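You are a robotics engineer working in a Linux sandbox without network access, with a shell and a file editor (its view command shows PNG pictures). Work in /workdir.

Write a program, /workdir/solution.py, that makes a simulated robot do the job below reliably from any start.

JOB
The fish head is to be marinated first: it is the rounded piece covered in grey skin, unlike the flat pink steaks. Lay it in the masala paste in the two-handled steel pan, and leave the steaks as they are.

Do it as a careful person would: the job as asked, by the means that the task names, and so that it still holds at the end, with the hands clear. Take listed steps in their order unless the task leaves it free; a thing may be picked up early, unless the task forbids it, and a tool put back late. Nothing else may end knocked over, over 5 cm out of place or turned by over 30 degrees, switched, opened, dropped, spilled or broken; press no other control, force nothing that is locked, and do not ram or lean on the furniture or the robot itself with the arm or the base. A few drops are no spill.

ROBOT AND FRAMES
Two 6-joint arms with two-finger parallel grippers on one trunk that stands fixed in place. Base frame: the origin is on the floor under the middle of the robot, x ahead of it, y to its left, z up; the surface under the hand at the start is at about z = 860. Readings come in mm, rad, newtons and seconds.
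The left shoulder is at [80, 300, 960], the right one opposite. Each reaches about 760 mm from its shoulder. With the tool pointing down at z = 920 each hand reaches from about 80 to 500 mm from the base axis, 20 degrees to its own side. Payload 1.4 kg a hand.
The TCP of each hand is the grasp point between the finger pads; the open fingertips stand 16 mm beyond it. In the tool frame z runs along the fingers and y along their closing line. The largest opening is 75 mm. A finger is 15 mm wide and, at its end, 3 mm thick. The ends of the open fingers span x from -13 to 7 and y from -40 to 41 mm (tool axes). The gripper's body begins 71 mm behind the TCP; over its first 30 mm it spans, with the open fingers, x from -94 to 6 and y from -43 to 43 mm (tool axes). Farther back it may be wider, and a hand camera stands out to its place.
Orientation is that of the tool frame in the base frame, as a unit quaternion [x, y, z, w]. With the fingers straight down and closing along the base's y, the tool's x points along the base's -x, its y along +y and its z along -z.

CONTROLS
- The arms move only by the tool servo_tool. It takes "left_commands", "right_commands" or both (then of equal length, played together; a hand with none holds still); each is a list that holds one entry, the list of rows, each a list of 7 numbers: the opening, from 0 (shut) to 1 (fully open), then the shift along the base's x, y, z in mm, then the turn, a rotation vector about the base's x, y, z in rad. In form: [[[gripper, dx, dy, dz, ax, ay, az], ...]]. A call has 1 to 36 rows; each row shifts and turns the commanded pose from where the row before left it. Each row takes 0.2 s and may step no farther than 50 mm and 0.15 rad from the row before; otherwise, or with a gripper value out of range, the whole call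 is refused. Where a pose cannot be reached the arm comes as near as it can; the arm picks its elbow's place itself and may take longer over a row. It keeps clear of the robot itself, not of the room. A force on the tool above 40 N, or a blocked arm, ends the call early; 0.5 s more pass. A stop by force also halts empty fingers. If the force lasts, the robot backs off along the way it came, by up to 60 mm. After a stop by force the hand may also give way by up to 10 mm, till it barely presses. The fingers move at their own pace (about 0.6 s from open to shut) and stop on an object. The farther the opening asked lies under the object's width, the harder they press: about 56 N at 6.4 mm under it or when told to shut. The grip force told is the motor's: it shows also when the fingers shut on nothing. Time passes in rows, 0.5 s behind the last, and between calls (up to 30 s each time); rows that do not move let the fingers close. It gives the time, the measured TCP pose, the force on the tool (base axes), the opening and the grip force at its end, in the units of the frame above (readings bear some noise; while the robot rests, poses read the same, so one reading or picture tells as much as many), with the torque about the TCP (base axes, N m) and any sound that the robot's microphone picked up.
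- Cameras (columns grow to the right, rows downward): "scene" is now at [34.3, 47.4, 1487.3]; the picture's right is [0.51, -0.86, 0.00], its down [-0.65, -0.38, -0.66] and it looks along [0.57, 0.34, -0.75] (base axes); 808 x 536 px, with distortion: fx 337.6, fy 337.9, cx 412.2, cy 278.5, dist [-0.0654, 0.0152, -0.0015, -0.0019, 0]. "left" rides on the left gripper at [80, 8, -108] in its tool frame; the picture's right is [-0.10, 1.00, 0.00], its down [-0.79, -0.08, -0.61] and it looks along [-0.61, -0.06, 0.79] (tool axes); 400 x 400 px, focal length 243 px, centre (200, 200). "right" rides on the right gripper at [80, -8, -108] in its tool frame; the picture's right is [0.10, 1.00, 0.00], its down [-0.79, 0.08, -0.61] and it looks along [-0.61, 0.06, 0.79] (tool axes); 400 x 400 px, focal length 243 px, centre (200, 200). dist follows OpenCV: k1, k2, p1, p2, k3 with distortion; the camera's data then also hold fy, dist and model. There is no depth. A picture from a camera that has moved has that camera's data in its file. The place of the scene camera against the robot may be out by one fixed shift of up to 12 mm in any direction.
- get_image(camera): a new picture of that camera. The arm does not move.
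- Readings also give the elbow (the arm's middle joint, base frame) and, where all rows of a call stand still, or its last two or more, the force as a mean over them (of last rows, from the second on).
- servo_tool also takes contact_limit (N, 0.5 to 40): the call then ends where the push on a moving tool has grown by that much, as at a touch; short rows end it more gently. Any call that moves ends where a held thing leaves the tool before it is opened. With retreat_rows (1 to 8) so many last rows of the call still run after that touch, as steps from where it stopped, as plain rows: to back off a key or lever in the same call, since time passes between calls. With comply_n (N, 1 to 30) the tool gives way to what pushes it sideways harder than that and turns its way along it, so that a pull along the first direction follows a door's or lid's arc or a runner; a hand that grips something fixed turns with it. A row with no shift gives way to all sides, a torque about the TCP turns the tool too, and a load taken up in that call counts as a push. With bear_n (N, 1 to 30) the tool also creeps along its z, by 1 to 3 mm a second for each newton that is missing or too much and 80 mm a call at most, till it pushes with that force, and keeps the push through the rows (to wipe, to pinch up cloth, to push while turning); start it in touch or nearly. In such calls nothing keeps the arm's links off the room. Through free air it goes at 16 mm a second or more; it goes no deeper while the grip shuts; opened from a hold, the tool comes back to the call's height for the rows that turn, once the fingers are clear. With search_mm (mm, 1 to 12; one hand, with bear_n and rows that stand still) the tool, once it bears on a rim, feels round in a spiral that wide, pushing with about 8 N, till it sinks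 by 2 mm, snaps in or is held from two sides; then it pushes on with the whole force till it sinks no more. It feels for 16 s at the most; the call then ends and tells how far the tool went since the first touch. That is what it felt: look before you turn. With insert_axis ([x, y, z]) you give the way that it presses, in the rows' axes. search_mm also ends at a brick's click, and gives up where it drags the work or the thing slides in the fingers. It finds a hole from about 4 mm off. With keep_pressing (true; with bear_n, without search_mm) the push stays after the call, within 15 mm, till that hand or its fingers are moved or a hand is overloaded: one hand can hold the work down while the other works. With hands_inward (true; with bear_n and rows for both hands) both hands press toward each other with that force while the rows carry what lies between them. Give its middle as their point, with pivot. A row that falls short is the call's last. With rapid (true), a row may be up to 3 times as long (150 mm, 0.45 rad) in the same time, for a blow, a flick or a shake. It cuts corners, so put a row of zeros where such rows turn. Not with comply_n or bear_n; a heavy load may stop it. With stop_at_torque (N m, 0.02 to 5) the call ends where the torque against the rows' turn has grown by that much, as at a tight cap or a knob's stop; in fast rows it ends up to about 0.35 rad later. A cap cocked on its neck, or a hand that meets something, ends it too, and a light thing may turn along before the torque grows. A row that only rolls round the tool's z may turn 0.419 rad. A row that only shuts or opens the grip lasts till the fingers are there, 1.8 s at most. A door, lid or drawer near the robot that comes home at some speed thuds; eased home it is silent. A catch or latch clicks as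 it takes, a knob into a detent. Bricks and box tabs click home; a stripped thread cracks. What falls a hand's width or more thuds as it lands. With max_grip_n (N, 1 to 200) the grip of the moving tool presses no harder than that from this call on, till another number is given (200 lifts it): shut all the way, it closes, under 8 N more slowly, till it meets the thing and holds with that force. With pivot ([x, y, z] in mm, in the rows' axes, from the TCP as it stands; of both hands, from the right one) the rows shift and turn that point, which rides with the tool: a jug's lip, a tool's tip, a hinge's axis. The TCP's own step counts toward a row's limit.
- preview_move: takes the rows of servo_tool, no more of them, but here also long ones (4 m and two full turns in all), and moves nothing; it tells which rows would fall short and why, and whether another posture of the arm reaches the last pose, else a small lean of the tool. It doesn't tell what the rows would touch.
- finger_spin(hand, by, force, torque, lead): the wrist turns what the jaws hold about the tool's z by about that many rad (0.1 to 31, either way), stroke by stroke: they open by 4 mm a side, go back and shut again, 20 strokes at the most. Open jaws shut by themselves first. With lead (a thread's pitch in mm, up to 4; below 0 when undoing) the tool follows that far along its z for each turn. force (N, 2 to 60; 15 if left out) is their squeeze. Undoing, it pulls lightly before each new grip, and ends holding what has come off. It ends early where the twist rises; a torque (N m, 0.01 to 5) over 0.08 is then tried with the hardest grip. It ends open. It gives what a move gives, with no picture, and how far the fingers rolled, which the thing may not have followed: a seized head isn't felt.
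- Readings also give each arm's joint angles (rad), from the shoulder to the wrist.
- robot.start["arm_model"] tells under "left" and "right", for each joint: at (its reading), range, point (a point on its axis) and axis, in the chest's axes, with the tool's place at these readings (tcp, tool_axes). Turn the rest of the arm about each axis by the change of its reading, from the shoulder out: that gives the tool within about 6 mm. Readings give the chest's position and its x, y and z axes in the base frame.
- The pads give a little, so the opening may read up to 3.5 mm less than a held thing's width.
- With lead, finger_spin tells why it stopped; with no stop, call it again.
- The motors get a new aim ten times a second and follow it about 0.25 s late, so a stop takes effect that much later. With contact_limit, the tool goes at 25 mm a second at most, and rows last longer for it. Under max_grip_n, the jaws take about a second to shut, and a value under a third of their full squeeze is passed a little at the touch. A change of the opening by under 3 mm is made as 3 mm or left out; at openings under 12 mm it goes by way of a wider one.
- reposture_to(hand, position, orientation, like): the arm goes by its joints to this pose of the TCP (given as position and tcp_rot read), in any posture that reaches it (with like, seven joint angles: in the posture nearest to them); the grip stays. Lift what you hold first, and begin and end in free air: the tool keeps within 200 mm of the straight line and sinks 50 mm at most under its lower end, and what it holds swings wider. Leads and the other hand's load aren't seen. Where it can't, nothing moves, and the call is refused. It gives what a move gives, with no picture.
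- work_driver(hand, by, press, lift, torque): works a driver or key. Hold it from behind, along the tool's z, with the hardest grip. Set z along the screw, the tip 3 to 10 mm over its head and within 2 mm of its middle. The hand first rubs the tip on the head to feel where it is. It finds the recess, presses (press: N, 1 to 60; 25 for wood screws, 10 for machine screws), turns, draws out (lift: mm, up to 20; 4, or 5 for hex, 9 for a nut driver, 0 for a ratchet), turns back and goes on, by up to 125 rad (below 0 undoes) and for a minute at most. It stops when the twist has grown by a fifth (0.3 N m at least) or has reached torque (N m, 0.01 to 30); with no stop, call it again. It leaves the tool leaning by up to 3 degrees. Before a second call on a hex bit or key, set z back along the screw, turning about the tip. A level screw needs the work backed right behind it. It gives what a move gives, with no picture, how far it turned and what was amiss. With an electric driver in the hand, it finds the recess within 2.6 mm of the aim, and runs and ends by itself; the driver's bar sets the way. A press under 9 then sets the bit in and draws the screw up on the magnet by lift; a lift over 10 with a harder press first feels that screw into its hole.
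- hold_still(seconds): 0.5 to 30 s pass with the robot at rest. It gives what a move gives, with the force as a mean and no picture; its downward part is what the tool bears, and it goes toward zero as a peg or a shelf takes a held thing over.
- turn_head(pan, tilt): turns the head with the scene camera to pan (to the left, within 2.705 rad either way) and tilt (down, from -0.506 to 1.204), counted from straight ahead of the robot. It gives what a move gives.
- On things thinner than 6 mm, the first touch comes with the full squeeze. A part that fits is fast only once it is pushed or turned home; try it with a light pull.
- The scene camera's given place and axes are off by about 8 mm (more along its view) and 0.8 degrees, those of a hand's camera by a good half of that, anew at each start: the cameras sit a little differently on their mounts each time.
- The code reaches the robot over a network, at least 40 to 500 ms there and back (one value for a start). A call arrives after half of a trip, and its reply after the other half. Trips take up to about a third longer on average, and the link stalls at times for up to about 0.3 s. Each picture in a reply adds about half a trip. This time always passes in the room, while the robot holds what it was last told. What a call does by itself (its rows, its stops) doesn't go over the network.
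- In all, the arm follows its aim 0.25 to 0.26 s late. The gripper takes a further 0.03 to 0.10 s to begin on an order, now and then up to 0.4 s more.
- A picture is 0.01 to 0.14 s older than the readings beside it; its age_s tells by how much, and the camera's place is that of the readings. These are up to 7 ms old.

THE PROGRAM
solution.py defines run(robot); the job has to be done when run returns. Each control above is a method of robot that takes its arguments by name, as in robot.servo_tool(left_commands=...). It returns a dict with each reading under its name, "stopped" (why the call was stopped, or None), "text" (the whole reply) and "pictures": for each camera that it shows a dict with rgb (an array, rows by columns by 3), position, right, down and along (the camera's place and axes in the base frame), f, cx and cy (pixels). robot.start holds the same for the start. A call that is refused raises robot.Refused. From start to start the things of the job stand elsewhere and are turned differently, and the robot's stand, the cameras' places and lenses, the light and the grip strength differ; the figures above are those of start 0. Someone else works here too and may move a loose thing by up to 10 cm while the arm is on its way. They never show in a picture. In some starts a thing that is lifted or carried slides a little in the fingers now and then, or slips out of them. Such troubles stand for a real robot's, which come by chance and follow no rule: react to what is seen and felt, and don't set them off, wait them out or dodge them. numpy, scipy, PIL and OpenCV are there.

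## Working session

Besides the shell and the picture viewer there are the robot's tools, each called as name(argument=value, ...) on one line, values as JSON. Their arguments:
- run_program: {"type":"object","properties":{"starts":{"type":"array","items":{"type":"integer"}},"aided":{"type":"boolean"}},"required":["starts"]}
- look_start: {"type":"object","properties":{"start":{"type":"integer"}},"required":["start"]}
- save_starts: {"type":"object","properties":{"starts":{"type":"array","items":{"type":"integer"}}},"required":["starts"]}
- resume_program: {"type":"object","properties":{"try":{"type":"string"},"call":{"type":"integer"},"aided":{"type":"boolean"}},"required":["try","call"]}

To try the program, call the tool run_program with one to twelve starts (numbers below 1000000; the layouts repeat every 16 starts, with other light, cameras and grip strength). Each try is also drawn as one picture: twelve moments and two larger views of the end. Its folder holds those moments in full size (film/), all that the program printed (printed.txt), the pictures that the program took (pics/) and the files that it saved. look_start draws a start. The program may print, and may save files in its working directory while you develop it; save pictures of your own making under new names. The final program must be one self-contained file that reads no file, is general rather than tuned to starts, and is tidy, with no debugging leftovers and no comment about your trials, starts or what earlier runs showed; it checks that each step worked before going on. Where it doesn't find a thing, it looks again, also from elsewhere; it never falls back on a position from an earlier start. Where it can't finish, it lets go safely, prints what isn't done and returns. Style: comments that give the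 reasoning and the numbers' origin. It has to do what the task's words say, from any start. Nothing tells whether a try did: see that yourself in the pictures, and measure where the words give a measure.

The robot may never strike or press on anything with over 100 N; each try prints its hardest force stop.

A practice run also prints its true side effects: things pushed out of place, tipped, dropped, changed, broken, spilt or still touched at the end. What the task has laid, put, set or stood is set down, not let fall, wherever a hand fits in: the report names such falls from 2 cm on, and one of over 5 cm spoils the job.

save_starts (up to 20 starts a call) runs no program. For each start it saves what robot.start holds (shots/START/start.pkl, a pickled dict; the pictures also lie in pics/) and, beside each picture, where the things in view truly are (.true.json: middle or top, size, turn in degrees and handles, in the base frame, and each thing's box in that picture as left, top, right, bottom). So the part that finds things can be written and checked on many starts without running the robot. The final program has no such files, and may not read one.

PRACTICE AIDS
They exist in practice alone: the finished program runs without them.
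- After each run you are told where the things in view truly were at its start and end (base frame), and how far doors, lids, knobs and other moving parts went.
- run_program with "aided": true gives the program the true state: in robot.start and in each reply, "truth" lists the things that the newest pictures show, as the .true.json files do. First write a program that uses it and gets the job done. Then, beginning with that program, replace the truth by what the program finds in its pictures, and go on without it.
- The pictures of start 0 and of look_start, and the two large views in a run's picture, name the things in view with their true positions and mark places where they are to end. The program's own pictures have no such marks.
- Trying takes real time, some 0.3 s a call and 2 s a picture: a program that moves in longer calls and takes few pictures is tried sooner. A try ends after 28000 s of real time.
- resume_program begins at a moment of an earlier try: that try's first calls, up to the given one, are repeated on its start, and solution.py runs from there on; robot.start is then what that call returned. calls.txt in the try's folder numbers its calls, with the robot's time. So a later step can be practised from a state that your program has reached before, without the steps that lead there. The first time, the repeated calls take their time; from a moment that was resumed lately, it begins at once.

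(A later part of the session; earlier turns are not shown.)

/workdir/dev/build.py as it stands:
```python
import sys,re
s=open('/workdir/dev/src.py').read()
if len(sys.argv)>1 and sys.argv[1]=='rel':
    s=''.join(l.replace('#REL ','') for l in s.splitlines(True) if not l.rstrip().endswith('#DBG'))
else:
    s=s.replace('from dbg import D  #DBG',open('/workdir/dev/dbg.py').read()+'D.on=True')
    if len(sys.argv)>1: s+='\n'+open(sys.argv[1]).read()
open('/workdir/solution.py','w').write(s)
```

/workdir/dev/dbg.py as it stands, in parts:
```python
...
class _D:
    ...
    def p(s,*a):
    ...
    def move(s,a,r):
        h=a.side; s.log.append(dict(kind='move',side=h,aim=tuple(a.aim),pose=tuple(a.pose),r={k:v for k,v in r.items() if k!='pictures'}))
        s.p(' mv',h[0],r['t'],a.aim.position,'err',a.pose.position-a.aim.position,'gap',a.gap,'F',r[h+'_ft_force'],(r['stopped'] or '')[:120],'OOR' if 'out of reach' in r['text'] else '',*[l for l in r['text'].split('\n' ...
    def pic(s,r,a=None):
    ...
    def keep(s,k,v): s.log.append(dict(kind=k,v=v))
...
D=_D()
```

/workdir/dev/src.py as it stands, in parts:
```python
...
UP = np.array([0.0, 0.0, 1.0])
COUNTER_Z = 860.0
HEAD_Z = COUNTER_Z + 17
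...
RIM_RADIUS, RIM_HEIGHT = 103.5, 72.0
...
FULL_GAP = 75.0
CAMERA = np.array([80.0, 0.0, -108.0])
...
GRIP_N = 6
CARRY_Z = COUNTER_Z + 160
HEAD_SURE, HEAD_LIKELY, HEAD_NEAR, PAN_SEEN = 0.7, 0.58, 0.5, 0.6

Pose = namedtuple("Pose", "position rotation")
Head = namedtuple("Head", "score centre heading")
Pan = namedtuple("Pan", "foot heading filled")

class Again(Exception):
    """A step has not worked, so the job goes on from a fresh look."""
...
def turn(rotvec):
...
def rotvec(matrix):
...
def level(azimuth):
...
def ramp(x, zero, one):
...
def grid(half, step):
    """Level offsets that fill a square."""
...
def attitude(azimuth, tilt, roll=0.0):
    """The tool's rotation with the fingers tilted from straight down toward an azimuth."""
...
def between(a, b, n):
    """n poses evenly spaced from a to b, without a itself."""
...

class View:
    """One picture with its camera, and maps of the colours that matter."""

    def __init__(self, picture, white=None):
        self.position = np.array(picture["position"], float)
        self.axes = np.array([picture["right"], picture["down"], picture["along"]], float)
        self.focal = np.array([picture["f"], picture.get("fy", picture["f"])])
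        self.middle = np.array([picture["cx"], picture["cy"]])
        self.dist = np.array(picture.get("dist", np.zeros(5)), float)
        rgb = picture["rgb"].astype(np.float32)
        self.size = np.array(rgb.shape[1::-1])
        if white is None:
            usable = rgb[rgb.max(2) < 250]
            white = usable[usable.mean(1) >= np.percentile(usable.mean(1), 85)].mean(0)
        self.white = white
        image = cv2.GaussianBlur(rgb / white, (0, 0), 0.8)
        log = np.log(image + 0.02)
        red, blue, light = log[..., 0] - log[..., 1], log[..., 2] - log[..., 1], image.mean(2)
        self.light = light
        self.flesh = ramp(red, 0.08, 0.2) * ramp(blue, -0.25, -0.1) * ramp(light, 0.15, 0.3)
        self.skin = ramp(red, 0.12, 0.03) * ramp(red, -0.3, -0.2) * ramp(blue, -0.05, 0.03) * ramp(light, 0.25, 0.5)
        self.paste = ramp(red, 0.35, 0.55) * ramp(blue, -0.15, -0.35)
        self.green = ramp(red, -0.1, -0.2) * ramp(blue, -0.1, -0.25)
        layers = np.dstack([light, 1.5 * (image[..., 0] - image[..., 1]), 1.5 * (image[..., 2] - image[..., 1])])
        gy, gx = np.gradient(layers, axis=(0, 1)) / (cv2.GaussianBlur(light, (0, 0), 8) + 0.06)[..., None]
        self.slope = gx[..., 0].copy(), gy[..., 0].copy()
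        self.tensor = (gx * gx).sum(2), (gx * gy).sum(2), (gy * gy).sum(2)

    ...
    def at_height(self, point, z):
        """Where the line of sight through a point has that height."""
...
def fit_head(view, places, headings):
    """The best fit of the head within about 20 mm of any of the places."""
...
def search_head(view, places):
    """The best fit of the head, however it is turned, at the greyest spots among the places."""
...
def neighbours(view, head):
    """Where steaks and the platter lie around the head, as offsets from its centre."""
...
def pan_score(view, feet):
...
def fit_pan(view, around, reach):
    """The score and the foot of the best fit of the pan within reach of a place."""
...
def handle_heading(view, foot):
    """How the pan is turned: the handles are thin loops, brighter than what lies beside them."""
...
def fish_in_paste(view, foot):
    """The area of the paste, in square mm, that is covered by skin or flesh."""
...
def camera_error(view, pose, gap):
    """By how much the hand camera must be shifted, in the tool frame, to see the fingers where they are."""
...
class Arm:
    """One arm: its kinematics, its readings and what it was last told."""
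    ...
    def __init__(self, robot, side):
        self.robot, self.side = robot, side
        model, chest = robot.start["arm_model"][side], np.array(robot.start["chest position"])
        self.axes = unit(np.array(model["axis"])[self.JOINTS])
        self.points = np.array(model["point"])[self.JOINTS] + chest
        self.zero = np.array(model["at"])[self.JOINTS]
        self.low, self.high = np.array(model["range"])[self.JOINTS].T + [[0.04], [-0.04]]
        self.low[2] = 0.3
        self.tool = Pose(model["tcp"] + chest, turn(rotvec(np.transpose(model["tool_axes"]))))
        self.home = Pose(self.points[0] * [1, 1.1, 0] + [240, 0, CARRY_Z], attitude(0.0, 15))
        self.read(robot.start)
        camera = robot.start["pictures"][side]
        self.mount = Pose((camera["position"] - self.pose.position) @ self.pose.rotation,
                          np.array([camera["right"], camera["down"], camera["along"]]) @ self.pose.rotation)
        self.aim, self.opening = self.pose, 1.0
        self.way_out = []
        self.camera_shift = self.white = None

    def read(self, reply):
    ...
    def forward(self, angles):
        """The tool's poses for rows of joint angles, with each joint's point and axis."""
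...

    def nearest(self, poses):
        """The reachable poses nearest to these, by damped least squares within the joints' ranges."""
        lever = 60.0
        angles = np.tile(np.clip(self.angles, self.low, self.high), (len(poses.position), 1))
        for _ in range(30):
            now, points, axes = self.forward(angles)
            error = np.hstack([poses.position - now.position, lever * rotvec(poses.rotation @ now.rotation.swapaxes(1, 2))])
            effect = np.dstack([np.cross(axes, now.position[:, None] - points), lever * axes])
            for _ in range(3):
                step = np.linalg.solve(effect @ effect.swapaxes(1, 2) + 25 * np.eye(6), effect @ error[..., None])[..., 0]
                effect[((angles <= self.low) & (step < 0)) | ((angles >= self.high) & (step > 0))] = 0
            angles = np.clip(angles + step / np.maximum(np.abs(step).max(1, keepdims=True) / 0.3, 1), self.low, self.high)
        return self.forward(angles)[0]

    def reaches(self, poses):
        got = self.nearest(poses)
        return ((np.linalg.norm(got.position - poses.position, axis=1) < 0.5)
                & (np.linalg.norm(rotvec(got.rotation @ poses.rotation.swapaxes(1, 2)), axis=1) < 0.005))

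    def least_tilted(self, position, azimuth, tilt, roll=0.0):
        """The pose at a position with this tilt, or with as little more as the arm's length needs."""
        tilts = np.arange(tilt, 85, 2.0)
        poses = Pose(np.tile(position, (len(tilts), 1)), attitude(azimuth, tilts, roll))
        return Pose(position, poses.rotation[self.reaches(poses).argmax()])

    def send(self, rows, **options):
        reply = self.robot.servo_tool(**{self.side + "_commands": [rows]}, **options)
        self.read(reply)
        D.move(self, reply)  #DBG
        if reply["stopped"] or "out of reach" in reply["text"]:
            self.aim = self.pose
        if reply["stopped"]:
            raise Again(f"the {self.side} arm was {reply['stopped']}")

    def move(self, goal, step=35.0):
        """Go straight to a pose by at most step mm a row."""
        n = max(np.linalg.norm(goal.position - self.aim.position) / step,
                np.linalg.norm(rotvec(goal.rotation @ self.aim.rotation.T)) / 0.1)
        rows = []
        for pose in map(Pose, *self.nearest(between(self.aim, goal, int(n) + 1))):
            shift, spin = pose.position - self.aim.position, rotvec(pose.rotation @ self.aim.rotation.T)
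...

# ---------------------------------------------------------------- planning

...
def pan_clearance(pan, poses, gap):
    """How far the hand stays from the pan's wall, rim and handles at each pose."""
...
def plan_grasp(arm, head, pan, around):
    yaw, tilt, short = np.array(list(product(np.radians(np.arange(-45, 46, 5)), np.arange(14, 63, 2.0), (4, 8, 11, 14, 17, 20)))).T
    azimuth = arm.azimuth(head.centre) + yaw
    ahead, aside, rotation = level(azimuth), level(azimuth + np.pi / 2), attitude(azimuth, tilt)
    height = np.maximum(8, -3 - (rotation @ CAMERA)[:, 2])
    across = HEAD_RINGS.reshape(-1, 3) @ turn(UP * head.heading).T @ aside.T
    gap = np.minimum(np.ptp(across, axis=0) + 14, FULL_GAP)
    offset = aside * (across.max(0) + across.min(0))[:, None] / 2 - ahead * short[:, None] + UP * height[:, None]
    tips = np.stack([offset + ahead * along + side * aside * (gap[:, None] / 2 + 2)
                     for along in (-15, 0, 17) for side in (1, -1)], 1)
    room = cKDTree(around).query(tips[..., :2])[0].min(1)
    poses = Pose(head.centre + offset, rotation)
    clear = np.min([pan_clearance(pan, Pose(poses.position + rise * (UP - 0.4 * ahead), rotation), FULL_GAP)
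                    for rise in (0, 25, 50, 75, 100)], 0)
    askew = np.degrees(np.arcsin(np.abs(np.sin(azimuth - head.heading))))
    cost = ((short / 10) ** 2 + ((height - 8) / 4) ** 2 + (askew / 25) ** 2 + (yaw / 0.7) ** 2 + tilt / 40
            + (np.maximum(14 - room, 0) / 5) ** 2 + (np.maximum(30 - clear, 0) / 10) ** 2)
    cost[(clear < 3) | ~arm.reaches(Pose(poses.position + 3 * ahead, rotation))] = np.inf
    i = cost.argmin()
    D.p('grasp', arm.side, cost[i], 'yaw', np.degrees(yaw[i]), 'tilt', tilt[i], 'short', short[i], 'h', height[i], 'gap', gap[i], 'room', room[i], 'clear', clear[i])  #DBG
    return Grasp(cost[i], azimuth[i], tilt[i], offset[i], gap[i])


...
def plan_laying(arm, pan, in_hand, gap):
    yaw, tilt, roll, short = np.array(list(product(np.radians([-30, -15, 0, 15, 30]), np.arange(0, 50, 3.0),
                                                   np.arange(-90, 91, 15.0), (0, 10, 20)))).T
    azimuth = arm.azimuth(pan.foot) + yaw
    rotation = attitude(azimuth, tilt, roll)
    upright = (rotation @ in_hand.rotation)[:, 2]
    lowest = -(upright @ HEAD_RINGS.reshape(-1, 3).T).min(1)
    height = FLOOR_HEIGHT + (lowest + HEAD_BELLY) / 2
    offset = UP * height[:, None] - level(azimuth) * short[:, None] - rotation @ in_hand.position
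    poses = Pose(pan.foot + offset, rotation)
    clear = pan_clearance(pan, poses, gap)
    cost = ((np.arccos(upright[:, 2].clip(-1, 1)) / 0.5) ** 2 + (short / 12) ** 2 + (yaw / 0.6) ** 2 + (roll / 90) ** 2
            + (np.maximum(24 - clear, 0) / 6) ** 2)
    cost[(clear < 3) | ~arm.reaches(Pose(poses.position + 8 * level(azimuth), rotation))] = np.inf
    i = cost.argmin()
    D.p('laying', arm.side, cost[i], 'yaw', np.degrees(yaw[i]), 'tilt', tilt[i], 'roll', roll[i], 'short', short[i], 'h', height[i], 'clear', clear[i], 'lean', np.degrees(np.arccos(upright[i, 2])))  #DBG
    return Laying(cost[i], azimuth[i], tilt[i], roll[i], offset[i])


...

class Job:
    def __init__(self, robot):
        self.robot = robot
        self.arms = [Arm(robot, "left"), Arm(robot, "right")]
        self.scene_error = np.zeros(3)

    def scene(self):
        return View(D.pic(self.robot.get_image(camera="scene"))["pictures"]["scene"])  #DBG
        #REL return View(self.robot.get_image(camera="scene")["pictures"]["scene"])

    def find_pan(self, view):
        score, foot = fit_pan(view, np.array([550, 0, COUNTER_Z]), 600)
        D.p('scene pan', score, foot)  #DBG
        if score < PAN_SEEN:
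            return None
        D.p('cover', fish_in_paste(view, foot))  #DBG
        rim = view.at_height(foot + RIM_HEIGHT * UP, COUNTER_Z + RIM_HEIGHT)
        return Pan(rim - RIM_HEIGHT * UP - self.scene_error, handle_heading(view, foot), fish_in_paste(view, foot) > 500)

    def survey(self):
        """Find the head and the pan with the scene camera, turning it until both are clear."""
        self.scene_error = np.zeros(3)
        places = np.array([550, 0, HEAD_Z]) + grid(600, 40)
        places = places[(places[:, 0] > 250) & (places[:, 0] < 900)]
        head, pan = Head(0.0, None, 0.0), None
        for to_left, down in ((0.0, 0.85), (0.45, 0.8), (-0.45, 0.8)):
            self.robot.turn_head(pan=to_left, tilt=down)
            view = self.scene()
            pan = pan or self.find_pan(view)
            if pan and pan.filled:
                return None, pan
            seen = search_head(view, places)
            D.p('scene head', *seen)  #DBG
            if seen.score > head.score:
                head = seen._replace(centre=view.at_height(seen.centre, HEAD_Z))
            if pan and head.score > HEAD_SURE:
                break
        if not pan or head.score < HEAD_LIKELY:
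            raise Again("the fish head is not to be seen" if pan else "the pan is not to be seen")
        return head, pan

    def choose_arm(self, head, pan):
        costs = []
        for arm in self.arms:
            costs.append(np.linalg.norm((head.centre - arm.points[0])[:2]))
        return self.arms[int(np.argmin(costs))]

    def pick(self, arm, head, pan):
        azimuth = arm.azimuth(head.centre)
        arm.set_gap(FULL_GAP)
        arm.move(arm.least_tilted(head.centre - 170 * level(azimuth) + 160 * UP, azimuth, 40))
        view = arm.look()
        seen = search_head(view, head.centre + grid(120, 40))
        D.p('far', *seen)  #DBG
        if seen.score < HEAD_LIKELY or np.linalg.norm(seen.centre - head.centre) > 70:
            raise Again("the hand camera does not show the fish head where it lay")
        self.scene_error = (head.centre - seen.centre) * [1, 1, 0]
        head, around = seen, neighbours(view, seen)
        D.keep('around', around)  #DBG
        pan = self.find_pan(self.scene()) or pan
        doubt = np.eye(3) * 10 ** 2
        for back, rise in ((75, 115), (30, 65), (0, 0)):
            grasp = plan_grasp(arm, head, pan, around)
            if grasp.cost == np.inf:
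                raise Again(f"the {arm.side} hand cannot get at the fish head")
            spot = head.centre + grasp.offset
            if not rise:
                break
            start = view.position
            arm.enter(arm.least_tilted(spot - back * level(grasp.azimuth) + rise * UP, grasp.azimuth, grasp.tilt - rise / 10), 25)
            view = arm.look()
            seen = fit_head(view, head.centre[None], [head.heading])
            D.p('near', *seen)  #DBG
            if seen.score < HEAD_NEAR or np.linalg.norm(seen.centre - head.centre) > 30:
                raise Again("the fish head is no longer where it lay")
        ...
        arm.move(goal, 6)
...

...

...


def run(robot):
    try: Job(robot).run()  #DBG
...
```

```bash
cd /workdir/dev; python - <<'E'
s=open('src.py').read()
a=s.index('    def nearest(self, poses):'); b=s.index('# ---------------------------------------------------------------- planning')
s=s[:a]+'''    def nearest(self, poses):
        """The reachable poses nearest to these and their joint angles, by damped least squares."""
        lever = 200.0
        angles = np.tile(np.clip(self.angles, self.low, self.high), (len(poses.position), 1))
        for _ in range(20):
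            now, points, axes = self.forward(angles)
            error = np.hstack([poses.position - now.position, lever * rotvec(poses.rotation @ now.rotation.swapaxes(1, 2))])
            effect = np.dstack([np.cross(axes, now.position[:, None] - points), lever * axes])
            for _ in range(3):
                step = np.linalg.solve(effect @ effect.swapaxes(1, 2) + 25 * np.eye(6), effect @ error[..., None])[..., 0]
                effect[((angles <= self.low) & (step < 0)) | ((angles >= self.high) & (step > 0))] = 0
            angles = np.clip(angles + step / np.maximum(np.abs(step).max(1, keepdims=True) / 0.3, 1), self.low, self.high)
        return self.forward(angles)[0], angles

    def strain(self, poses):
        """0 for poses reached with an easy elbow, 1 at the straightest allowed, infinite beyond reach."""
        got, angles = self.nearest(poses)
        reached = ((np.linalg.norm(got.position - poses.position, axis=1) < 0.5)
                   & (np.linalg.norm(rotvec(got.rotation @ poses.rotation.swapaxes(1, 2)), axis=1) < 0.005))
        return np.where(reached, ramp(angles[:, 2], ELBOW_EASY, ELBOW_LEAST), np.inf)

    def backed_off(self, position, azimuth, tilt):
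        """The pose at a position, or as little nearer to the robot as an easy elbow needs."""
        positions = position - np.arange(0, 200, 4)[:, None] * level(azimuth)
        rotations = np.tile(attitude(azimuth, tilt), (len(positions), 1, 1))
        return Pose(positions[self.strain(Pose(positions, rotations)).argmin()], rotations[0])

    def least_tilted(self, position, azimuth, tilt, roll=0.0):
        """The pose at a position with this tilt, or with as little more as an easy elbow needs."""
        rotations = attitude(azimuth, np.arange(tilt, 75, 2.0), roll)
        return Pose(position, rotations[self.strain(Pose(np.tile(position, (len(rotations), 1)), rotations)).argmin()])

    def send(self, rows, **options):
        reply = self.robot.servo_tool(**{self.side + "_commands": [rows]}, **options)
        self.read(reply)
        for row in rows:
            self.aim = Pose(self.aim.position + row[1:4], turn(row[4:]) @ self.aim.rotation)
        D.move(self, reply)  #DBG
        if reply["stopped"] or "out of reach" in reply["text"]:
            self.aim = self.pose
        if reply["stopped"]:
            raise Again(f"the {self.side} arm was {reply['stopped']}")

    def move(self, goal, step=35.0):
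        """Go straight to a pose by at most step mm a row."""
        n = max(np.linalg.norm(goal.position - self.aim.position) / step,
                np.linalg.norm(rotvec(goal.rotation @ self.aim.rotation.T)) / 0.1)
        rows, last = [], self.aim
        for pose in map(Pose, *self.nearest(between(self.aim, goal, int(n) + 1))[0]):
            shift, spin = pose.position - last.position, rotvec(pose.rotation @ last.rotation.T)
            parts = int(max(np.linalg.norm(shift) / 49, np.linalg.norm(spin) / 0.148)) + 1
            rows += [[self.opening, *(np.r_[shift, spin] / parts).tolist()]] * parts
            last = pose
        rows += [[self.opening] + [0] * 6] * 2
        for first in range(0, len(rows), 36):
            self.send(rows[first:first + 36])

    def enter(self, goal, step=35.0):
        """Move, and remember the way so that it can be gone back."""
        self.way_out.append(self.aim)
        self.move(goal, step)

    def settle(self, goal):
        """Close the gap that the joints' friction leaves; return how wide it stays."""
        for _ in range(4):
            miss = goal.position - self.pose.position
            if np.linalg.norm(miss) < 2.5:
                break
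            lead = self.aim.position + 0.7 * miss - goal.position
            lead *= min(1, 15 / np.linalg.norm(lead))
            self.move(Pose(goal.position + lead, turn(0.5 * rotvec(goal.rotation @ self.pose.rotation.T)) @ self.aim.rotation), 4)
        D.p('miss', goal.position - self.pose.position)  #DBG
        return np.linalg.norm(goal.position - self.pose.position)

    def set_gap(self, gap):
        """Work the fingers gently, with the arm at rest."""
        self.opening = gap / FULL_GAP
        if gap == 0:
            self.send([[0] * 7] * 6, max_grip_n=GRIP_N)
        else:
            self.send([[opening] + [0] * 6 for opening in np.linspace(self.gap / FULL_GAP, self.opening, 6)[1:].clip(0, 1).tolist()])

    def holds(self):
        return self.opening == 0 and self.gap > 12

    def look(self, gain=1.0):
        picture = D.pic(self.robot.get_image(camera=self.side), self)["pictures"][self.side]  #DBG
        #REL picture = self.robot.get_image(camera=self.side)["pictures"][self.side]
        if self.white is None:
            self.white = white_of(picture)
        view = View(picture, self.white / gain)
        rotation = view.axes.T @ self.mount.rotation
        if self.camera_shift is None and not self.holds():
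            self.camera_shift = camera_error(view, Pose(view.position - rotation @ self.mount.position, rotation), self.gap)
        if self.camera_shift is not None:
            view.position += rotation @ self.camera_shift
        return view

    def rise(self):
        """Go straight up to the carrying height."""
        x, y, z = self.aim.rotation[:, 2]
        tilt = np.degrees(np.arccos(min(-z, 1)))
        self.move(self.least_tilted(self.aim.position * [1, 1, 0] + CARRY_Z * UP, 0.0, tilt))

    def withdraw(self):
        """Go back the way the hand came, and home if it is empty; a stop on the way is tried again."""
        for _ in range(4):
            try:
                while self.way_out:
                    self.move(self.way_out[-1], 15)
                    self.way_out.pop()
                if self.aim.position[2] < CARRY_Z - 50:
                    self.rise()
                if not self.holds():
                    self.move(self.home)
                return
            except (Again, self.robot.Refused) as trouble:
                print(f"While drawing back: {trouble}")


'''+s[b:]
s=s.replace('self.low[2] = 0.3','self.low[2] = ELBOW_LEAST')
s=s.replace('''HEAD_SURE, HEAD_LIKELY, HEAD_NEAR, PAN_SEEN = 0.7, 0.58, 0.5, 0.6
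''','''ELBOW_LEAST, ELBOW_EASY = 0.58, 0.78
HEAD_SURE, HEAD_LIKELY, HEAD_NEAR = 0.7, 0.6, 0.5
PAN_SEEN, PAN_THERE = 0.6, 0.42
GAZES = (0.0, 0.45, -0.45)
ATTEMPTS = 8
''')
s=s.replace('Pan = namedtuple("Pan", "foot heading filled")','Pan = namedtuple("Pan", "foot heading filled gaze seen_at")\nLoad = namedtuple("Load", "arm in_hand way_in gap")')
s=s.replace('''class View:
    """One''','''def white_of(picture):
    """The colour of white: the mean of the brightest pixels that are not burnt out."""
    rgb = picture["rgb"].astype(np.float32)
    usable = rgb[rgb.max(2) < 250]
    return usable[usable.mean(1) >= np.percentile(usable.mean(1), 85)].mean(0)


class View:
    """One''')
s=s.replace('''        if white is None:
            usable = rgb[rgb.max(2) < 250]
            white = usable[usable.mean(1) >= np.percentile(usable.mean(1), 85)].mean(0)
        self.white = white
        image = cv2.GaussianBlur(rgb / white, (0, 0), 0.8)''','''        self.white = white_of(picture) if white is None else white
        image = cv2.GaussianBlur(rgb / self.white, (0, 0), 0.8)''')
# grasp planner
s=s.replace('np.arange(14, 63, 2.0), (4, 8, 11, 14, 17, 20))))','np.arange(14, 65, 2.0), range(5, 27, 3))))')
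s=s.replace('''    height = np.maximum(8, -3 - (rotation @ CAMERA)[:, 2])
''','''    droop = np.clip(head.centre[2] - HEAD_Z, -10, 30)
    height = np.maximum(8, -3 - (rotation @ CAMERA)[:, 2] - 0.2 * droop)
''')
s=s.replace('''    clear = np.min([pan_clearance(pan, Pose(poses.position + rise * (UP - 0.4 * ahead), rotation), FULL_GAP)
                    for rise in (0, 25, 50, 75, 100)], 0)''','''    clear = np.min([pan_clearance(pan, Pose(poses.position + rise * UP - back * ahead, rotation), FULL_GAP)
                    for back, rise in ((0, 0), (20, 30), (45, 60), (80, 100))], 0)''')
s=s.replace('''    cost[(clear < 3) | ~arm.reaches(Pose(poses.position + 3 * ahead, rotation))] = np.inf
''','''    cost += np.where(clear < 3, np.inf, 2.5 * arm.strain(poses) ** 2)
''')
s=s.replace("'room', room[i], 'clear', clear[i])","'room', room[i], 'clear', clear[i], 'strain', arm.strain(poses)[i])")
s=s.replace('np.arange(-90, 91, 15.0), (0, 10, 20))))','np.arange(-90, 91, 15.0), (0, 10, 20, 30))))')
s=s.replace('''    cost[(clear < 3) | ~arm.reaches(Pose(poses.position + 8 * level(azimuth), rotation))] = np.inf
''','''    cost += np.where(clear < 3, np.inf, 2.5 * arm.strain(poses) ** 2)
''')
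a=s.index('class Job:'); b=s.index('def run(robot):')
s=s[:a]+'''class Job:
    def __init__(self, robot):
        self.robot = robot
        self.arms = [Arm(robot, "left"), Arm(robot, "right")]
        self.gaze = self.load = self.unfit = None
        self.scene_error = np.zeros(3)

    def scene(self, gaze):
        if gaze != self.gaze:
            self.robot.turn_head(pan=gaze, tilt=0.85)
            self.gaze = gaze
        return View(D.pic(self.robot.get_image(camera="scene"))["pictures"]["scene"])  #DBG
        #REL return View(self.robot.get_image(camera="scene")["pictures"]["scene"])

    def find_pan(self):
        for gaze in GAZES:
            view = self.scene(gaze)
            score, seen_at = fit_pan(view, np.array([550, 0, COUNTER_Z]), 600)
            D.p('scene pan', score, seen_at, 'cover', fish_in_paste(view, seen_at))  #DBG
            if score > PAN_SEEN:
                foot = view.at_height(seen_at + RIM_HEIGHT * UP, COUNTER_Z + RIM_HEIGHT) - RIM_HEIGHT * UP
                return Pan(foot, handle_heading(view, seen_at), fish_in_paste(view, seen_at) > 800, gaze, seen_at)
        raise Again("the pan is not to be seen")

    def check_pan(self, pan):
        score = pan_score(self.scene(pan.gaze), pan.seen_at + grid(8, 2)).max()
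        D.p('pan there', score)  #DBG
        if score < PAN_THERE:
            raise Again("the pan is no longer where it stood")

    def find_head(self, pan):
        places = np.array([550, 0, HEAD_Z]) + grid(600, 40)
        places = places[(places[:, 0] > 250) & (places[:, 0] < 900)]
        head = Head(0.0, None, 0.0)
        for gaze in GAZES:
            view = self.scene(gaze)
            seen = search_head(view, places)
            D.p('scene head', *seen)  #DBG
            if seen.score > head.score:
                head = seen._replace(centre=view.at_height(seen.centre, HEAD_Z))
            if head.score > HEAD_SURE:
                break
        if head.score < HEAD_LIKELY:
            raise Again("the fish head is not to be seen")
        return head

    def choose_arm(self, head, pan):
        def stretch(arm):
            to_head, to_pan = (np.linalg.norm((point - arm.points[0])[:2]) for point in (head.centre, pan.foot))
            return max(to_head, to_pan + 80) + 60 * (arm is self.unfit)

        return min(self.arms, key=stretch)

    def plan(self, planner, arm, *things):
        plan = planner(arm, *things)
        if plan.cost == np.inf:
            self.unfit = arm
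            raise Again(f"the {arm.side} hand finds no pose for the {type(plan).__name__.lower()}")
        return plan

    def track(self, arm, head, doubt):
        """See the head again from where the hand is now, and blend that with what was known."""
        view = arm.look(gain=3)
        seen = fit_head(view, head.centre[None], [head.heading])
        D.p('near', *seen)  #DBG
        if seen.score < HEAD_NEAR or np.linalg.norm(seen.centre - head.centre) > 30:
            raise Again("the fish head is no longer where it lay")
        doubt = doubt + np.eye(3) * 3 ** 2
        sight = seen.centre - view.position
        gain = doubt @ np.linalg.inv(doubt + np.eye(3) * 1.5 ** 2 + np.outer(sight, sight) * 0.04 ** 2)
        return Head(seen.score, head.centre + gain @ (seen.centre - head.centre), (head.heading + seen.heading) / 2), doubt - gain @ doubt

    def pick(self, pan):
        guess = self.find_head(pan)
        arm = self.choose_arm(guess, pan)
        azimuth = arm.azimuth(guess.centre)
        arm.set_gap(FULL_GAP)
        arm.move(arm.backed_off(guess.centre - 170 * level(azimuth) + 160 * UP, azimuth, 40))
        view = arm.look()
        head = search_head(view, guess.centre + grid(120, 40))
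        D.p('far', *head)  #DBG
        if head.score < HEAD_LIKELY or np.linalg.norm(head.centre - guess.centre) > 70:
            raise Again("the hand camera does not show the fish head where it lay")
        self.scene_error = (guess.centre - head.centre) * [1, 1, 0]
        self.check_pan(pan)
        pan = pan._replace(foot=pan.foot - self.scene_error)
        around, doubt = neighbours(view, head), np.eye(3) * 10 ** 2
        D.keep('around', around)  #DBG
        for back, rise in ((75, 110), (35, 55)):
            grasp = self.plan(plan_grasp, arm, head, pan, around)
            position = head.centre + grasp.offset - back * level(grasp.azimuth) + rise * UP
            arm.enter(arm.backed_off(position, grasp.azimuth, max(grasp.tilt - rise / 10, 20)), 20)
            head, doubt = self.track(arm, head, doubt)
        grasp = self.plan(plan_grasp, arm, head, pan, around)
        rotation = attitude(grasp.azimuth, grasp.tilt)
        arm.set_gap(grasp.gap)
        arm.enter(arm.backed_off(head.centre + grasp.offset + 25 * UP - 20 * level(grasp.azimuth), grasp.azimuth, grasp.tilt), 12)
        arm.move(Pose(head.centre + grasp.offset, rotation), 6)
        head, doubt = self.track(arm, head, doubt)
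        D.p('head', *head)  #DBG
        if arm.settle(Pose(head.centre + grasp.offset, rotation)) > 10:
            raise Again("the fingers do not get down around the fish head")
        arm.look()  #DBG
        arm.set_gap(0)
        arm.look()  #DBG
        if not arm.holds():
            arm.set_gap(grasp.gap)
            raise Again("the fingers have shut on nothing")
        in_hand = Pose((head.centre - arm.pose.position) @ arm.pose.rotation, arm.pose.rotation.T @ turn(UP * head.heading))
        self.load = Load(arm, in_hand, arm.way_out + [arm.aim], grasp.gap)
        arm.withdraw()
        arm.look()  #DBG

    def check_load(self):
        if not self.load.arm.holds():
            raise Again("the fish head has slipped out of the fingers")

    def lay(self, pan):
        arm, gap = self.load.arm, 62
        self.check_load()
        self.check_pan(pan)
        pan = pan._replace(foot=pan.foot - self.scene_error)
        laying = self.plan(plan_laying, arm, pan, self.load.in_hand, gap)
        beside = (pan.foot + laying.offset) * [1, 1, 0] - 80 * level(laying.azimuth) + CARRY_Z * UP
        arm.enter(arm.least_tilted(beside, laying.azimuth, laying.tilt, laying.roll), 25)
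        score, foot = fit_pan(arm.look(), pan.foot, 60)
        D.p('hand pan', score, foot, 'was', pan.foot)  #DBG
        if score > PAN_SEEN - 0.1:
            pan = pan._replace(foot=foot)
        laying = self.plan(plan_laying, arm, pan, self.load.in_hand, gap)
        spot, bearing = pan.foot + laying.offset, (laying.azimuth, laying.tilt, laying.roll)
        for rise, step in ((CARRY_Z - spot[2], 25), (45, 15), (0, 6)):
            self.check_load()
            self.check_pan(pan)
            arm.enter(arm.least_tilted(spot + rise * UP, *bearing) if rise else Pose(spot, attitude(*bearing)), step)
        if arm.settle(Pose(spot, attitude(*bearing))) > 15:
            raise Again("the hand does not get down into the pan")
        arm.look()  #DBG
        self.check_pan(pan)
        arm.set_gap(gap)
        arm.look()  #DBG
        del arm.way_out[:-2]

    def put_back(self):
        arm = self.load.arm
        try:
            for pose in self.load.way_in:
                arm.enter(pose, 10)
        except (Again, self.robot.Refused) as trouble:
            print(f"While putting the fish head back: {trouble}")
        arm.set_gap(self.load.gap)
        arm.withdraw()

    def withdraw(self):
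        for arm in self.arms:
            arm.withdraw()
        if self.load and not self.load.arm.holds():
            self.load = None

    def run(self):
        why = "the fish head does not stay in the paste"
        for attempts_left in range(ATTEMPTS, -1, -1):
            self.withdraw()
            try:
                pan = self.find_pan()
                if pan.filled and not self.load:
                    print("Done: the fish head lies in the paste.")
                    return
                if attempts_left:
                    if not self.load:
                        self.pick(pan)
                    self.lay(pan)
            except (Again, self.robot.Refused) as trouble:
                why = trouble
                print(f"Looking again: {trouble}.")
        if self.load:
            self.put_back()
        print(f"Not done: the fish head is not laid in the paste, as {why}.")


'''+s[b:]
open('src.py','w').write(s)
d=open('dbg.py').read()
d=d.replace("'gap',a.gap,","'el',a.angles[2],'gap',a.gap,")
open('dbg.py','w').write(d)
E
python build.py; python -c "import src"; cat > sumr.py <<'E'
import sys,glob,re,pickle,numpy as np
for d in sorted(sum([glob.glob(f'/workdir/runs/{p}*') for p in sys.argv[1:]],[])):
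    try: T=open(d+'/log.txt').read().split('\n')
    except FileNotFoundError: print(d.split('/')[-1],open(d+'/printed.txt').read()[-200:]); continue
    f=lambda k:[l[len(k):].strip() for l in T if l.startswith(k)]
    g=f('grasp'); mv=[l for l in T if l.startswith(' mv')]
    ez=[abs(float(re.search(r'err \[(.*?)\]',l).group(1).split()[2])) for l in mv]; el=[float(re.search(r' el (\S+)',l).group(1)) for l in mv]
    gp=[l.split('gap ')[1].split()[0] for l in mv]; held=[x for x in gp if float(x)<50]
    print(d.split('/')[-1],'sc',*[x.split()[0] for x in f('scene head')],'far',*[x.split()[0]+x[x.index('['):x.index(']')+1] for x in f('far')],'near',*[x.split()[0] for x in f('near')],'|',re.sub(r'\.00','',g[-1]) if g else '')
    print('     miss',*f('miss'),'ez %.0f el %.2f'%(max(ez),min(el)),'gaps',*(held[:2]+held[-1:]),'there',min(f('pan there'),default=''),'hp',*[x.split()[0] for x in f('hand pan')],'cov',*[x.split()[-1] for x in f('scene pan')],'MOVED' if any('MOVED' in l for l in T) else '',' / '.join(l[:90] for l in open(d+'/printed.txt').read().split('\n') if l and not l.startswith('Done')))
E
```

```text
(no output)
```

run_program(starts=[72,74,69,77], aided=true)

```text
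start 72: the program ran to its end; ended at 81 s after 50 calls; force stops 0; side effects: none; picture: runs/014_start72/film.png
truly, at the start (base frame, mm): fish head middle [707.0, 55.0, 877.0]; kadai top [453.0, -42.0, 864.0], turned 0.0 degrees; mustard cup middle [652.0, -351.0, 885.0], turned -90.0 degrees; kadai pan middle [453.0, -42.0, 907.0], turned 0.0 degrees; garam masala cup middle [635.0, -458.0, 885.0], turned -90.0 degrees; round spice box middle [674.0, -409.0, 890.0], turned -90.0 degrees; coriander cup middle [713.0, -361.0, 885.0], turned -90.0 degrees; black pepper cup middle [696.0, -467.0, 884.0], turned -90.0 degrees; top counter unit drawer middle [521.0, 585.0, 736.0], slid to 0.0 (shut 0.0, open 475.0); semolina plate middle [715.0, 480.0, 873.0], turned -90.0 degrees; bag of flour middle [511.0, 134.0, 568.0], turned -90.0 degrees; blue work mat middle [784.0, -133.0, 861.0], turned -90.0 degrees; second counter unit drawer middle [521.0, 585.0, 591.0], slid to 0.0 (shut 0.0, open 475.0); green leaf platter middle [822.0, 186.0, 874.0], turned -90.0 degrees
truly, at the end (base frame, mm): fish head middle [456.0, -61.0, 878.0]; kadai top [453.0, -42.0, 864.0], turned 0.0 degrees; cumin cup middle [613.0, -399.0, 885.0], turned -90.0 degrees; kadai pan middle [453.0, -42.0, 907.0], turned 0.0 degrees; mustard cup middle [652.0, -351.0, 885.0], turned -90.0 degrees; garam masala cup middle [635.0, -458.0, 885.0], turned -90.0 degrees; chilli cup middle [674.0, -409.0, 885.0], turned -90.0 degrees; round spice box middle [674.0, -409.0, 890.0], turned -90.0 degrees; top counter unit drawer middle [521.0, 585.0, 736.0], slid to 0.0 (shut 0.0, open 475.0); coriander cup middle [713.0, -361.0, 885.0], turned -90.0 degrees; black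 pepper cup middle [696.0, -467.0, 884.0], turned -90.0 degrees
truly, parts that move: top counter unit drawer slides from 0 (shut) to 475 (open) mm: 0 at the start, 0 to 0 on the way, 0 at the end; second counter unit drawer slides from 0 (shut) to 475 (open) mm: 0 at the start, 0 to 0 on the way, 0 at the end; left stove knob turns from 0 (shut) to 170 (open) degrees: 0 at the start, 0 to 0 on the way, 0 at the end; right stove knob turns from 0 (shut) to 170 (open) degrees: 0 at the start, 0 to 0 on the way, 0 at the end
Done: the fish head lies in the paste.

start 74: the program ran to its end; ended at 93 s after 46 calls; force stops 0; side effects: none; picture: runs/014_start74/film.png
truly, at the start (base frame, mm): fish head middle [707.0, 55.0, 877.0]; kadai top [451.0, -142.0, 864.0], turned -3.0 degrees; kadai pan middle [451.0, -142.0, 907.0], turned -3.0 degrees; cumin cup middle [613.0, -399.0, 885.0], turned -90.0 degrees; top counter unit drawer middle [521.0, 585.0, 736.0], slid to 0.0 (shut 0.0, open 475.0); mustard cup middle [652.0, -351.0, 885.0], turned -90.0 degrees; garam masala cup middle [635.0, -458.0, 885.0], turned -90.0 degrees; semolina plate middle [715.0, 480.0, 873.0], turned -90.0 degrees; chilli cup middle [674.0, -409.0, 885.0], turned -90.0 degrees; round spice box middle [674.0, -409.0, 890.0], turned -90.0 degrees; bag of flour middle [511.0, 134.0, 568.0], turned -90.0 degrees; coriander cup middle [713.0, -361.0, 885.0], turned -90.0 degrees; black pepper cup middle [696.0, -467.0, 884.0], turned -90.0 degrees; second counter unit drawer middle [521.0, 585.0, 591.0], slid to 0.0 (shut 0.0, open 475.0); green leaf platter middle [822.0, 186.0, 874.0], turned -90.0 degrees; turmeric cup middle [735.0, -419.0, 885.0],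 turned -90.0 degrees
truly, at the end (base frame, mm): fish head middle [445.0, -130.0, 878.0]; kadai top [451.0, -142.0, 864.0], turned -3.0 degrees; kadai pan middle [451.0, -142.0, 907.0], turned -3.0 degrees; cumin cup middle [613.0, -399.0, 885.0], turned -90.0 degrees; mustard cup middle [652.0, -351.0, 885.0], turned -90.0 degrees; garam masala cup middle [635.0, -458.0, 885.0], turned -90.0 degrees; chilli cup middle [674.0, -409.0, 885.0], turned -90.0 degrees; round spice box middle [674.0, -409.0, 890.0], turned -90.0 degrees; top counter unit drawer middle [521.0, 585.0, 736.0], slid to 0.0 (shut 0.0, open 475.0); coriander cup middle [713.0, -361.0, 885.0], turned -90.0 degrees; black pepper cup middle [696.0, -467.0, 884.0], turned -90.0 degrees
truly, parts that move: top counter unit drawer slides from 0 (shut) to 475 (open) mm: 0 at the start, 0 to 0 on the way, 0 at the end; second counter unit drawer slides from 0 (shut) to 475 (open) mm: 0 at the start, 0 to 0 on the way, 0 at the end; left stove knob turns from 0 (shut) to 170 (open) degrees: 0 at the start, 0 to 0 on the way, 0 at the end; right stove knob turns from 0 (shut) to 170 (open) degrees: 0 at the start, 0 to 0 on the way, 0 at the end
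Done: the fish head lies in the paste.

start 69: the program ran to its end; ended at 101 s after 47 calls; force stops 0; side effects: none; picture: runs/014_start69/film.png
truly, at the start (base frame, mm): fish head middle [707.0, 155.0, 877.0]; kadai top [401.0, -103.0, 864.0], turned 164.0 degrees; garam masala cup middle [640.0, -358.0, 885.0], turned -89.0 degrees; mustard cup middle [654.0, -252.0, 885.0], turned -89.0 degrees; chilli cup middle [678.0, -309.0, 885.0], turned -89.0 degrees; round spice box middle [678.0, -309.0, 890.0], turned -89.0 degrees; coriander cup middle [716.0, -260.0, 885.0], turned -89.0 degrees; turmeric cup middle [740.0, -318.0, 885.0], turned -89.0 degrees; kadai pan middle [401.0, -103.0, 907.0], turned 164.0 degrees; spice spoon middle [742.0, -330.0, 907.0], turned -109.0 degrees; spice box lid middle [626.0, -551.0, 874.0], turned -90.0 degrees; tomato middle [843.0, -321.0, 890.0]; clear bottle middle [804.0, -484.0, 941.0], turned -90.0 degrees; bag of flour middle [511.0, 234.0, 568.0], turned -90.0 degrees; red bottle cap middle [804.0, -484.0, 1017.0], turned -90.0 degrees; blue work mat middle [784.0, -33.0, 861.0], turned -90.0 degrees
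truly, at the end (base frame, mm): fish head middle [404.0, -101.0, 878.0]; kadai top [401.0, -103.0, 864.0], turned 164.0 degrees; kadai pan middle [401.0, -103.0, 907.0], turned 164.0 degrees; cumin cup middle [616.0, -301.0, 885.0], turned -89.0 degrees; garam masala cup middle [640.0, -358.0, 885.0], turned -89.0 degrees; mustard cup middle [654.0, -252.0, 885.0], turned -89.0 degrees; chilli cup middle [678.0, -309.0, 885.0], turned -89.0 degrees; round spice box middle [678.0, -309.0, 890.0], turned -89.0 degrees; spice box lid middle [626.0, -551.0, 874.0], turned -90.0 degrees; black pepper cup middle [702.0, -367.0, 884.0], turned -89.0 degrees; coriander cup middle [716.0, -260.0, 885.0], turned -89.0 degrees
truly, parts that move: left stove knob turns from 0 (shut) to 170 (open) degrees: 0 at the start, 0 to 0 on the way, 0 at the end; right stove knob turns from 0 (shut) to 170 (open) degrees: 0 at the start, 0 to 0 on the way, 0 at the end
Done: the fish head lies in the paste.

start 77: the program ran to its end; ended at 77 s after 34 calls; force stops 0; side effects: none; picture: runs/014_start77/film.png
truly, at the start (base frame, mm): fish head middle [757.0, 105.0, 877.0]; kadai top [452.0, 64.0, 864.0], turned 22.0 degrees; kadai pan middle [452.0, 64.0, 907.0], turned 22.0 degrees; cumin cup middle [663.0, -349.0, 885.0], turned -90.0 degrees; mustard cup middle [702.0, -301.0, 885.0], turned -90.0 degrees; chilli cup middle [724.0, -359.0, 885.0], turned -90.0 degrees; round spice box middle [724.0, -359.0, 890.0], turned -90.0 degrees; coriander cup middle [763.0, -311.0, 885.0], turned -90.0 degrees; black pepper cup middle [746.0, -417.0, 884.0], turned -90.0 degrees; bag of flour middle [561.0, 184.0, 568.0], turned -90.0 degrees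; turmeric cup middle [785.0, -369.0, 885.0], turned -90.0 degrees; spice spoon middle [787.0, -381.0, 907.0], turned -110.0 degrees; top counter unit drawer middle [571.0, 635.0, 736.0], slid to 0.0 (shut 0.0, open 475.0); spice box lid middle [676.0, -601.0, 874.0], turned -90.0 degrees; semolina plate middle [765.0, 530.0, 873.0], turned -90.0 degrees
truly, at the end (base frame, mm): fish head middle [470.0, 64.0, 878.0]; kadai top [452.0, 64.0, 864.0], turned 22.0 degrees; kadai pan middle [452.0, 64.0, 907.0], turned 22.0 degrees; cumin cup middle [663.0, -349.0, 885.0], turned -90.0 degrees; garam masala cup middle [685.0, -408.0, 885.0], turned -90.0 degrees; mustard cup middle [702.0, -301.0, 885.0], turned -90.0 degrees; chilli cup middle [724.0, -359.0, 885.0], turned -90.0 degrees; round spice box middle [724.0, -359.0, 890.0], turned -90.0 degrees
truly, parts that move: top counter unit drawer slides from 0 (shut) to 475 (open) mm: 0 at the start, 0 to 0 on the way, 0 at the end; left stove knob turns from 0 (shut) to 170 (open) degrees: 0 at the start, 0 to 0 on the way, 0 at the end
Looking again: the left arm was stopped in row 11 (left hand): the held thing left the tool; the commanded pose is now the measured one.
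Done: the fish head lies in the paste.
```

```bash
cd /workdir; python dev/sumr.py 014; cut -c1-140 runs/014_start77/log.txt | tail -42; python dev/mm.py 5,6,7,8,9,10,11,12 runs/014_start77 runs/014_start72
```

```text
014_start69 sc 0.91 far 0.85[708 154 890] near 0.85 0.87 0.74 | left 4.41 yaw -15 tilt 52 short 8 h 8 gap 66 room 9.23 clear 184 strain 0
     miss [1.2 -0.8 0.3] [0.1 0.6 -1.7] ez 20 el 0.75 gaps 36 36 36 there 0.63 hp 0.62 cov 0.00 2965  
014_start72 sc 0.89 far 0.68[733 35 889] near 0.78 0.70 0.63 | left 3.83 yaw 0 tilt 60 short 11 h 8.99 gap 62 room 13 clear 30 strain 0.09
     miss [-0.1 1.2 -0.2] [-0.2 0.1 2.5] ez 18 el 0.74 gaps 36 30 30 there 0.52 hp 0.53 cov 0.01 2803  
014_start74 sc 0.90 far 0.82[714 47 902] near 0.79 0.79 0.65 | left 4.67 yaw -10 tilt 60 short 11 h 8.44 gap 65 room 10 clear 131 strain 0
     miss [1.0 0.1 -0.8] [0.4 -0.1 0.3] ez 18 el 0.78 gaps 38 35 35 there 0.65 hp 0.60 cov 0.00 2991  
014_start77 sc 0.91 far 0.85[752 103 869] near 0.80 0.74 0.65 | left 8.31 yaw -5 tilt 60 short 20 h 13 gap 62 room 12 clear 39 strain 0.43
     miss [-0.4 0.2 -1.7] ez 17 el 0.66 gaps 30 27 0.00 there 1.05 hp cov 0.00 2780  Looking again: the left arm was stopped in row 11 (left hand): the held thing left the too
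scene head 0.91 [743 93 895] 0.00
 mv l 16 [300 330 1020] err [1.1 1.0 -0.8] el 1.81 gap 75 F [2.2 -1.3 1.1]  
 mv l 20 [582 148 1037] err [-2.7 3.9 3.8] el 0.81 gap 75 F [-5.8 2.9 -2.8]  
 pic 2 left [757 105 877] [452 64 907]
calib 0.67 [-6.6 5.1 7.0]
far 0.85 [752 103 869] 0.03
 pic 3 scene [757 105 877] [452 64 907]
pan there 1.05
grasp left 7.98 yaw -5.00 tilt 58 short 20 h 9.30 gap 62 room 12 clear 34 strain 0.76
 mv l 29 [648 142 988] err [-4.3 -1.5 2.9] el 0.79 gap 75 F [-7.6 1.7 -1.5]  
 pic 4 left [757 105 877] [452 64 907]
near 0.80 [755 108 872] 0.06
grasp left 8.80 yaw -5.00 tilt 60 short 20 h 13 gap 62 room 12 clear 38 strain 0.46
 mv l 35 [696 129 940] err [-4.7 -1.2 2.0] el 0.83 gap 75 F [-7.1 1.4 0.4]  
 pic 5 left [757 105 877] [452 64 907]
near 0.74 [755 110 875] 0.00
grasp left 8.31 yaw -5.00 tilt 60 short 20 h 13 gap 62 room 12 clear 39 strain 0.43
 mv l 41 [696 129 940] err [-1.0 -1.6 4.9] el 0.83 gap 61 F [1.8 -1.2 1.6]  
 mv l 43 [717 123 913] err [-1.7 -1.7 7.2] el 0.89 gap 61 F [-4.5 1.7 0.7]  
 mv l 45 [736 116 888] err [-1.7 -1.7 5.6] el 0.72 gap 61 F [-5.3 1.6 0.8]  
 pic 6 left [757 105 877] [452 64 907]
near 0.65 [758 108 875] -0.00
head 0.65 [757 109 875] 0.01
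 mv l 48 [738 117 884] err [-0.9 -1.7 6.7] el 0.68 gap 61 F [-9.0 1.4 0.3]  
 mv l 49 [738 117 882] err [-0.4 -1.8 7.5] el 0.67 gap 61 F [-8.2 2.0 0.5]  
miss [-0.4 0.2 -1.7]
 pic 7 left [757 105 877] [452 64 907]
 mv l 54 [738 117 882] err [1.3 -2.1 8.8] el 0.66 gap 30 F [-0.4 0.2 1.9]  
 pic 8 left [760 103 878] [452 64 907]
 mv l 57 [696 129 940] err [-2.6 -1.6 -14.5] el 0.82 gap 27 F [1.7 0.2 -2.4]  
 mv l 59 [648 142 988] err [-2.4 -1.3 -16.9] el 0.81 gap 27 F [4.6 -0.9 -1.5]  
 mv l 61 [582 148 1037] err [-0.2 2.4 -15.1] el 0.82 gap 27 F [7.0 -1.0 0.9]  
 pic 9 left [585 147 989] [452 64 907]
 pic 10 scene [585 147 989] [452 64 907]
pan there 1.05
laying left 0.42 yaw 0.00 tilt 42 roll 0.00 short 0.00 h 19 clear 24 lean 19
 mv l 68 [363 109 1020] err [0.1 -0.9 -0.9] el 1.93 gap 19 F [0.1 0.6 -0.6] stopped in row 11 (left hand): the held thing left the tool; the
 mv l 72 [582 148 1037] err [-1.4 -1.1 2.3] el 0.83 gap 0.00 F [-7.1 2.2 -3.4]  
 mv l 75 [300 330 1020] err [3.7 1.1 1.6] el 1.80 gap 0.00 F [2.0 -1.0 0.9]  
 mv r 77 [300 -330 1020] err [1.9 -0.0 1.7] el 1.79 gap 75 F [-0.1 0.7 0.1]  
 pic 11 scene [470 64 878] [452 64 907]
scene pan 0.95 [440 52 879] cover 2780
```

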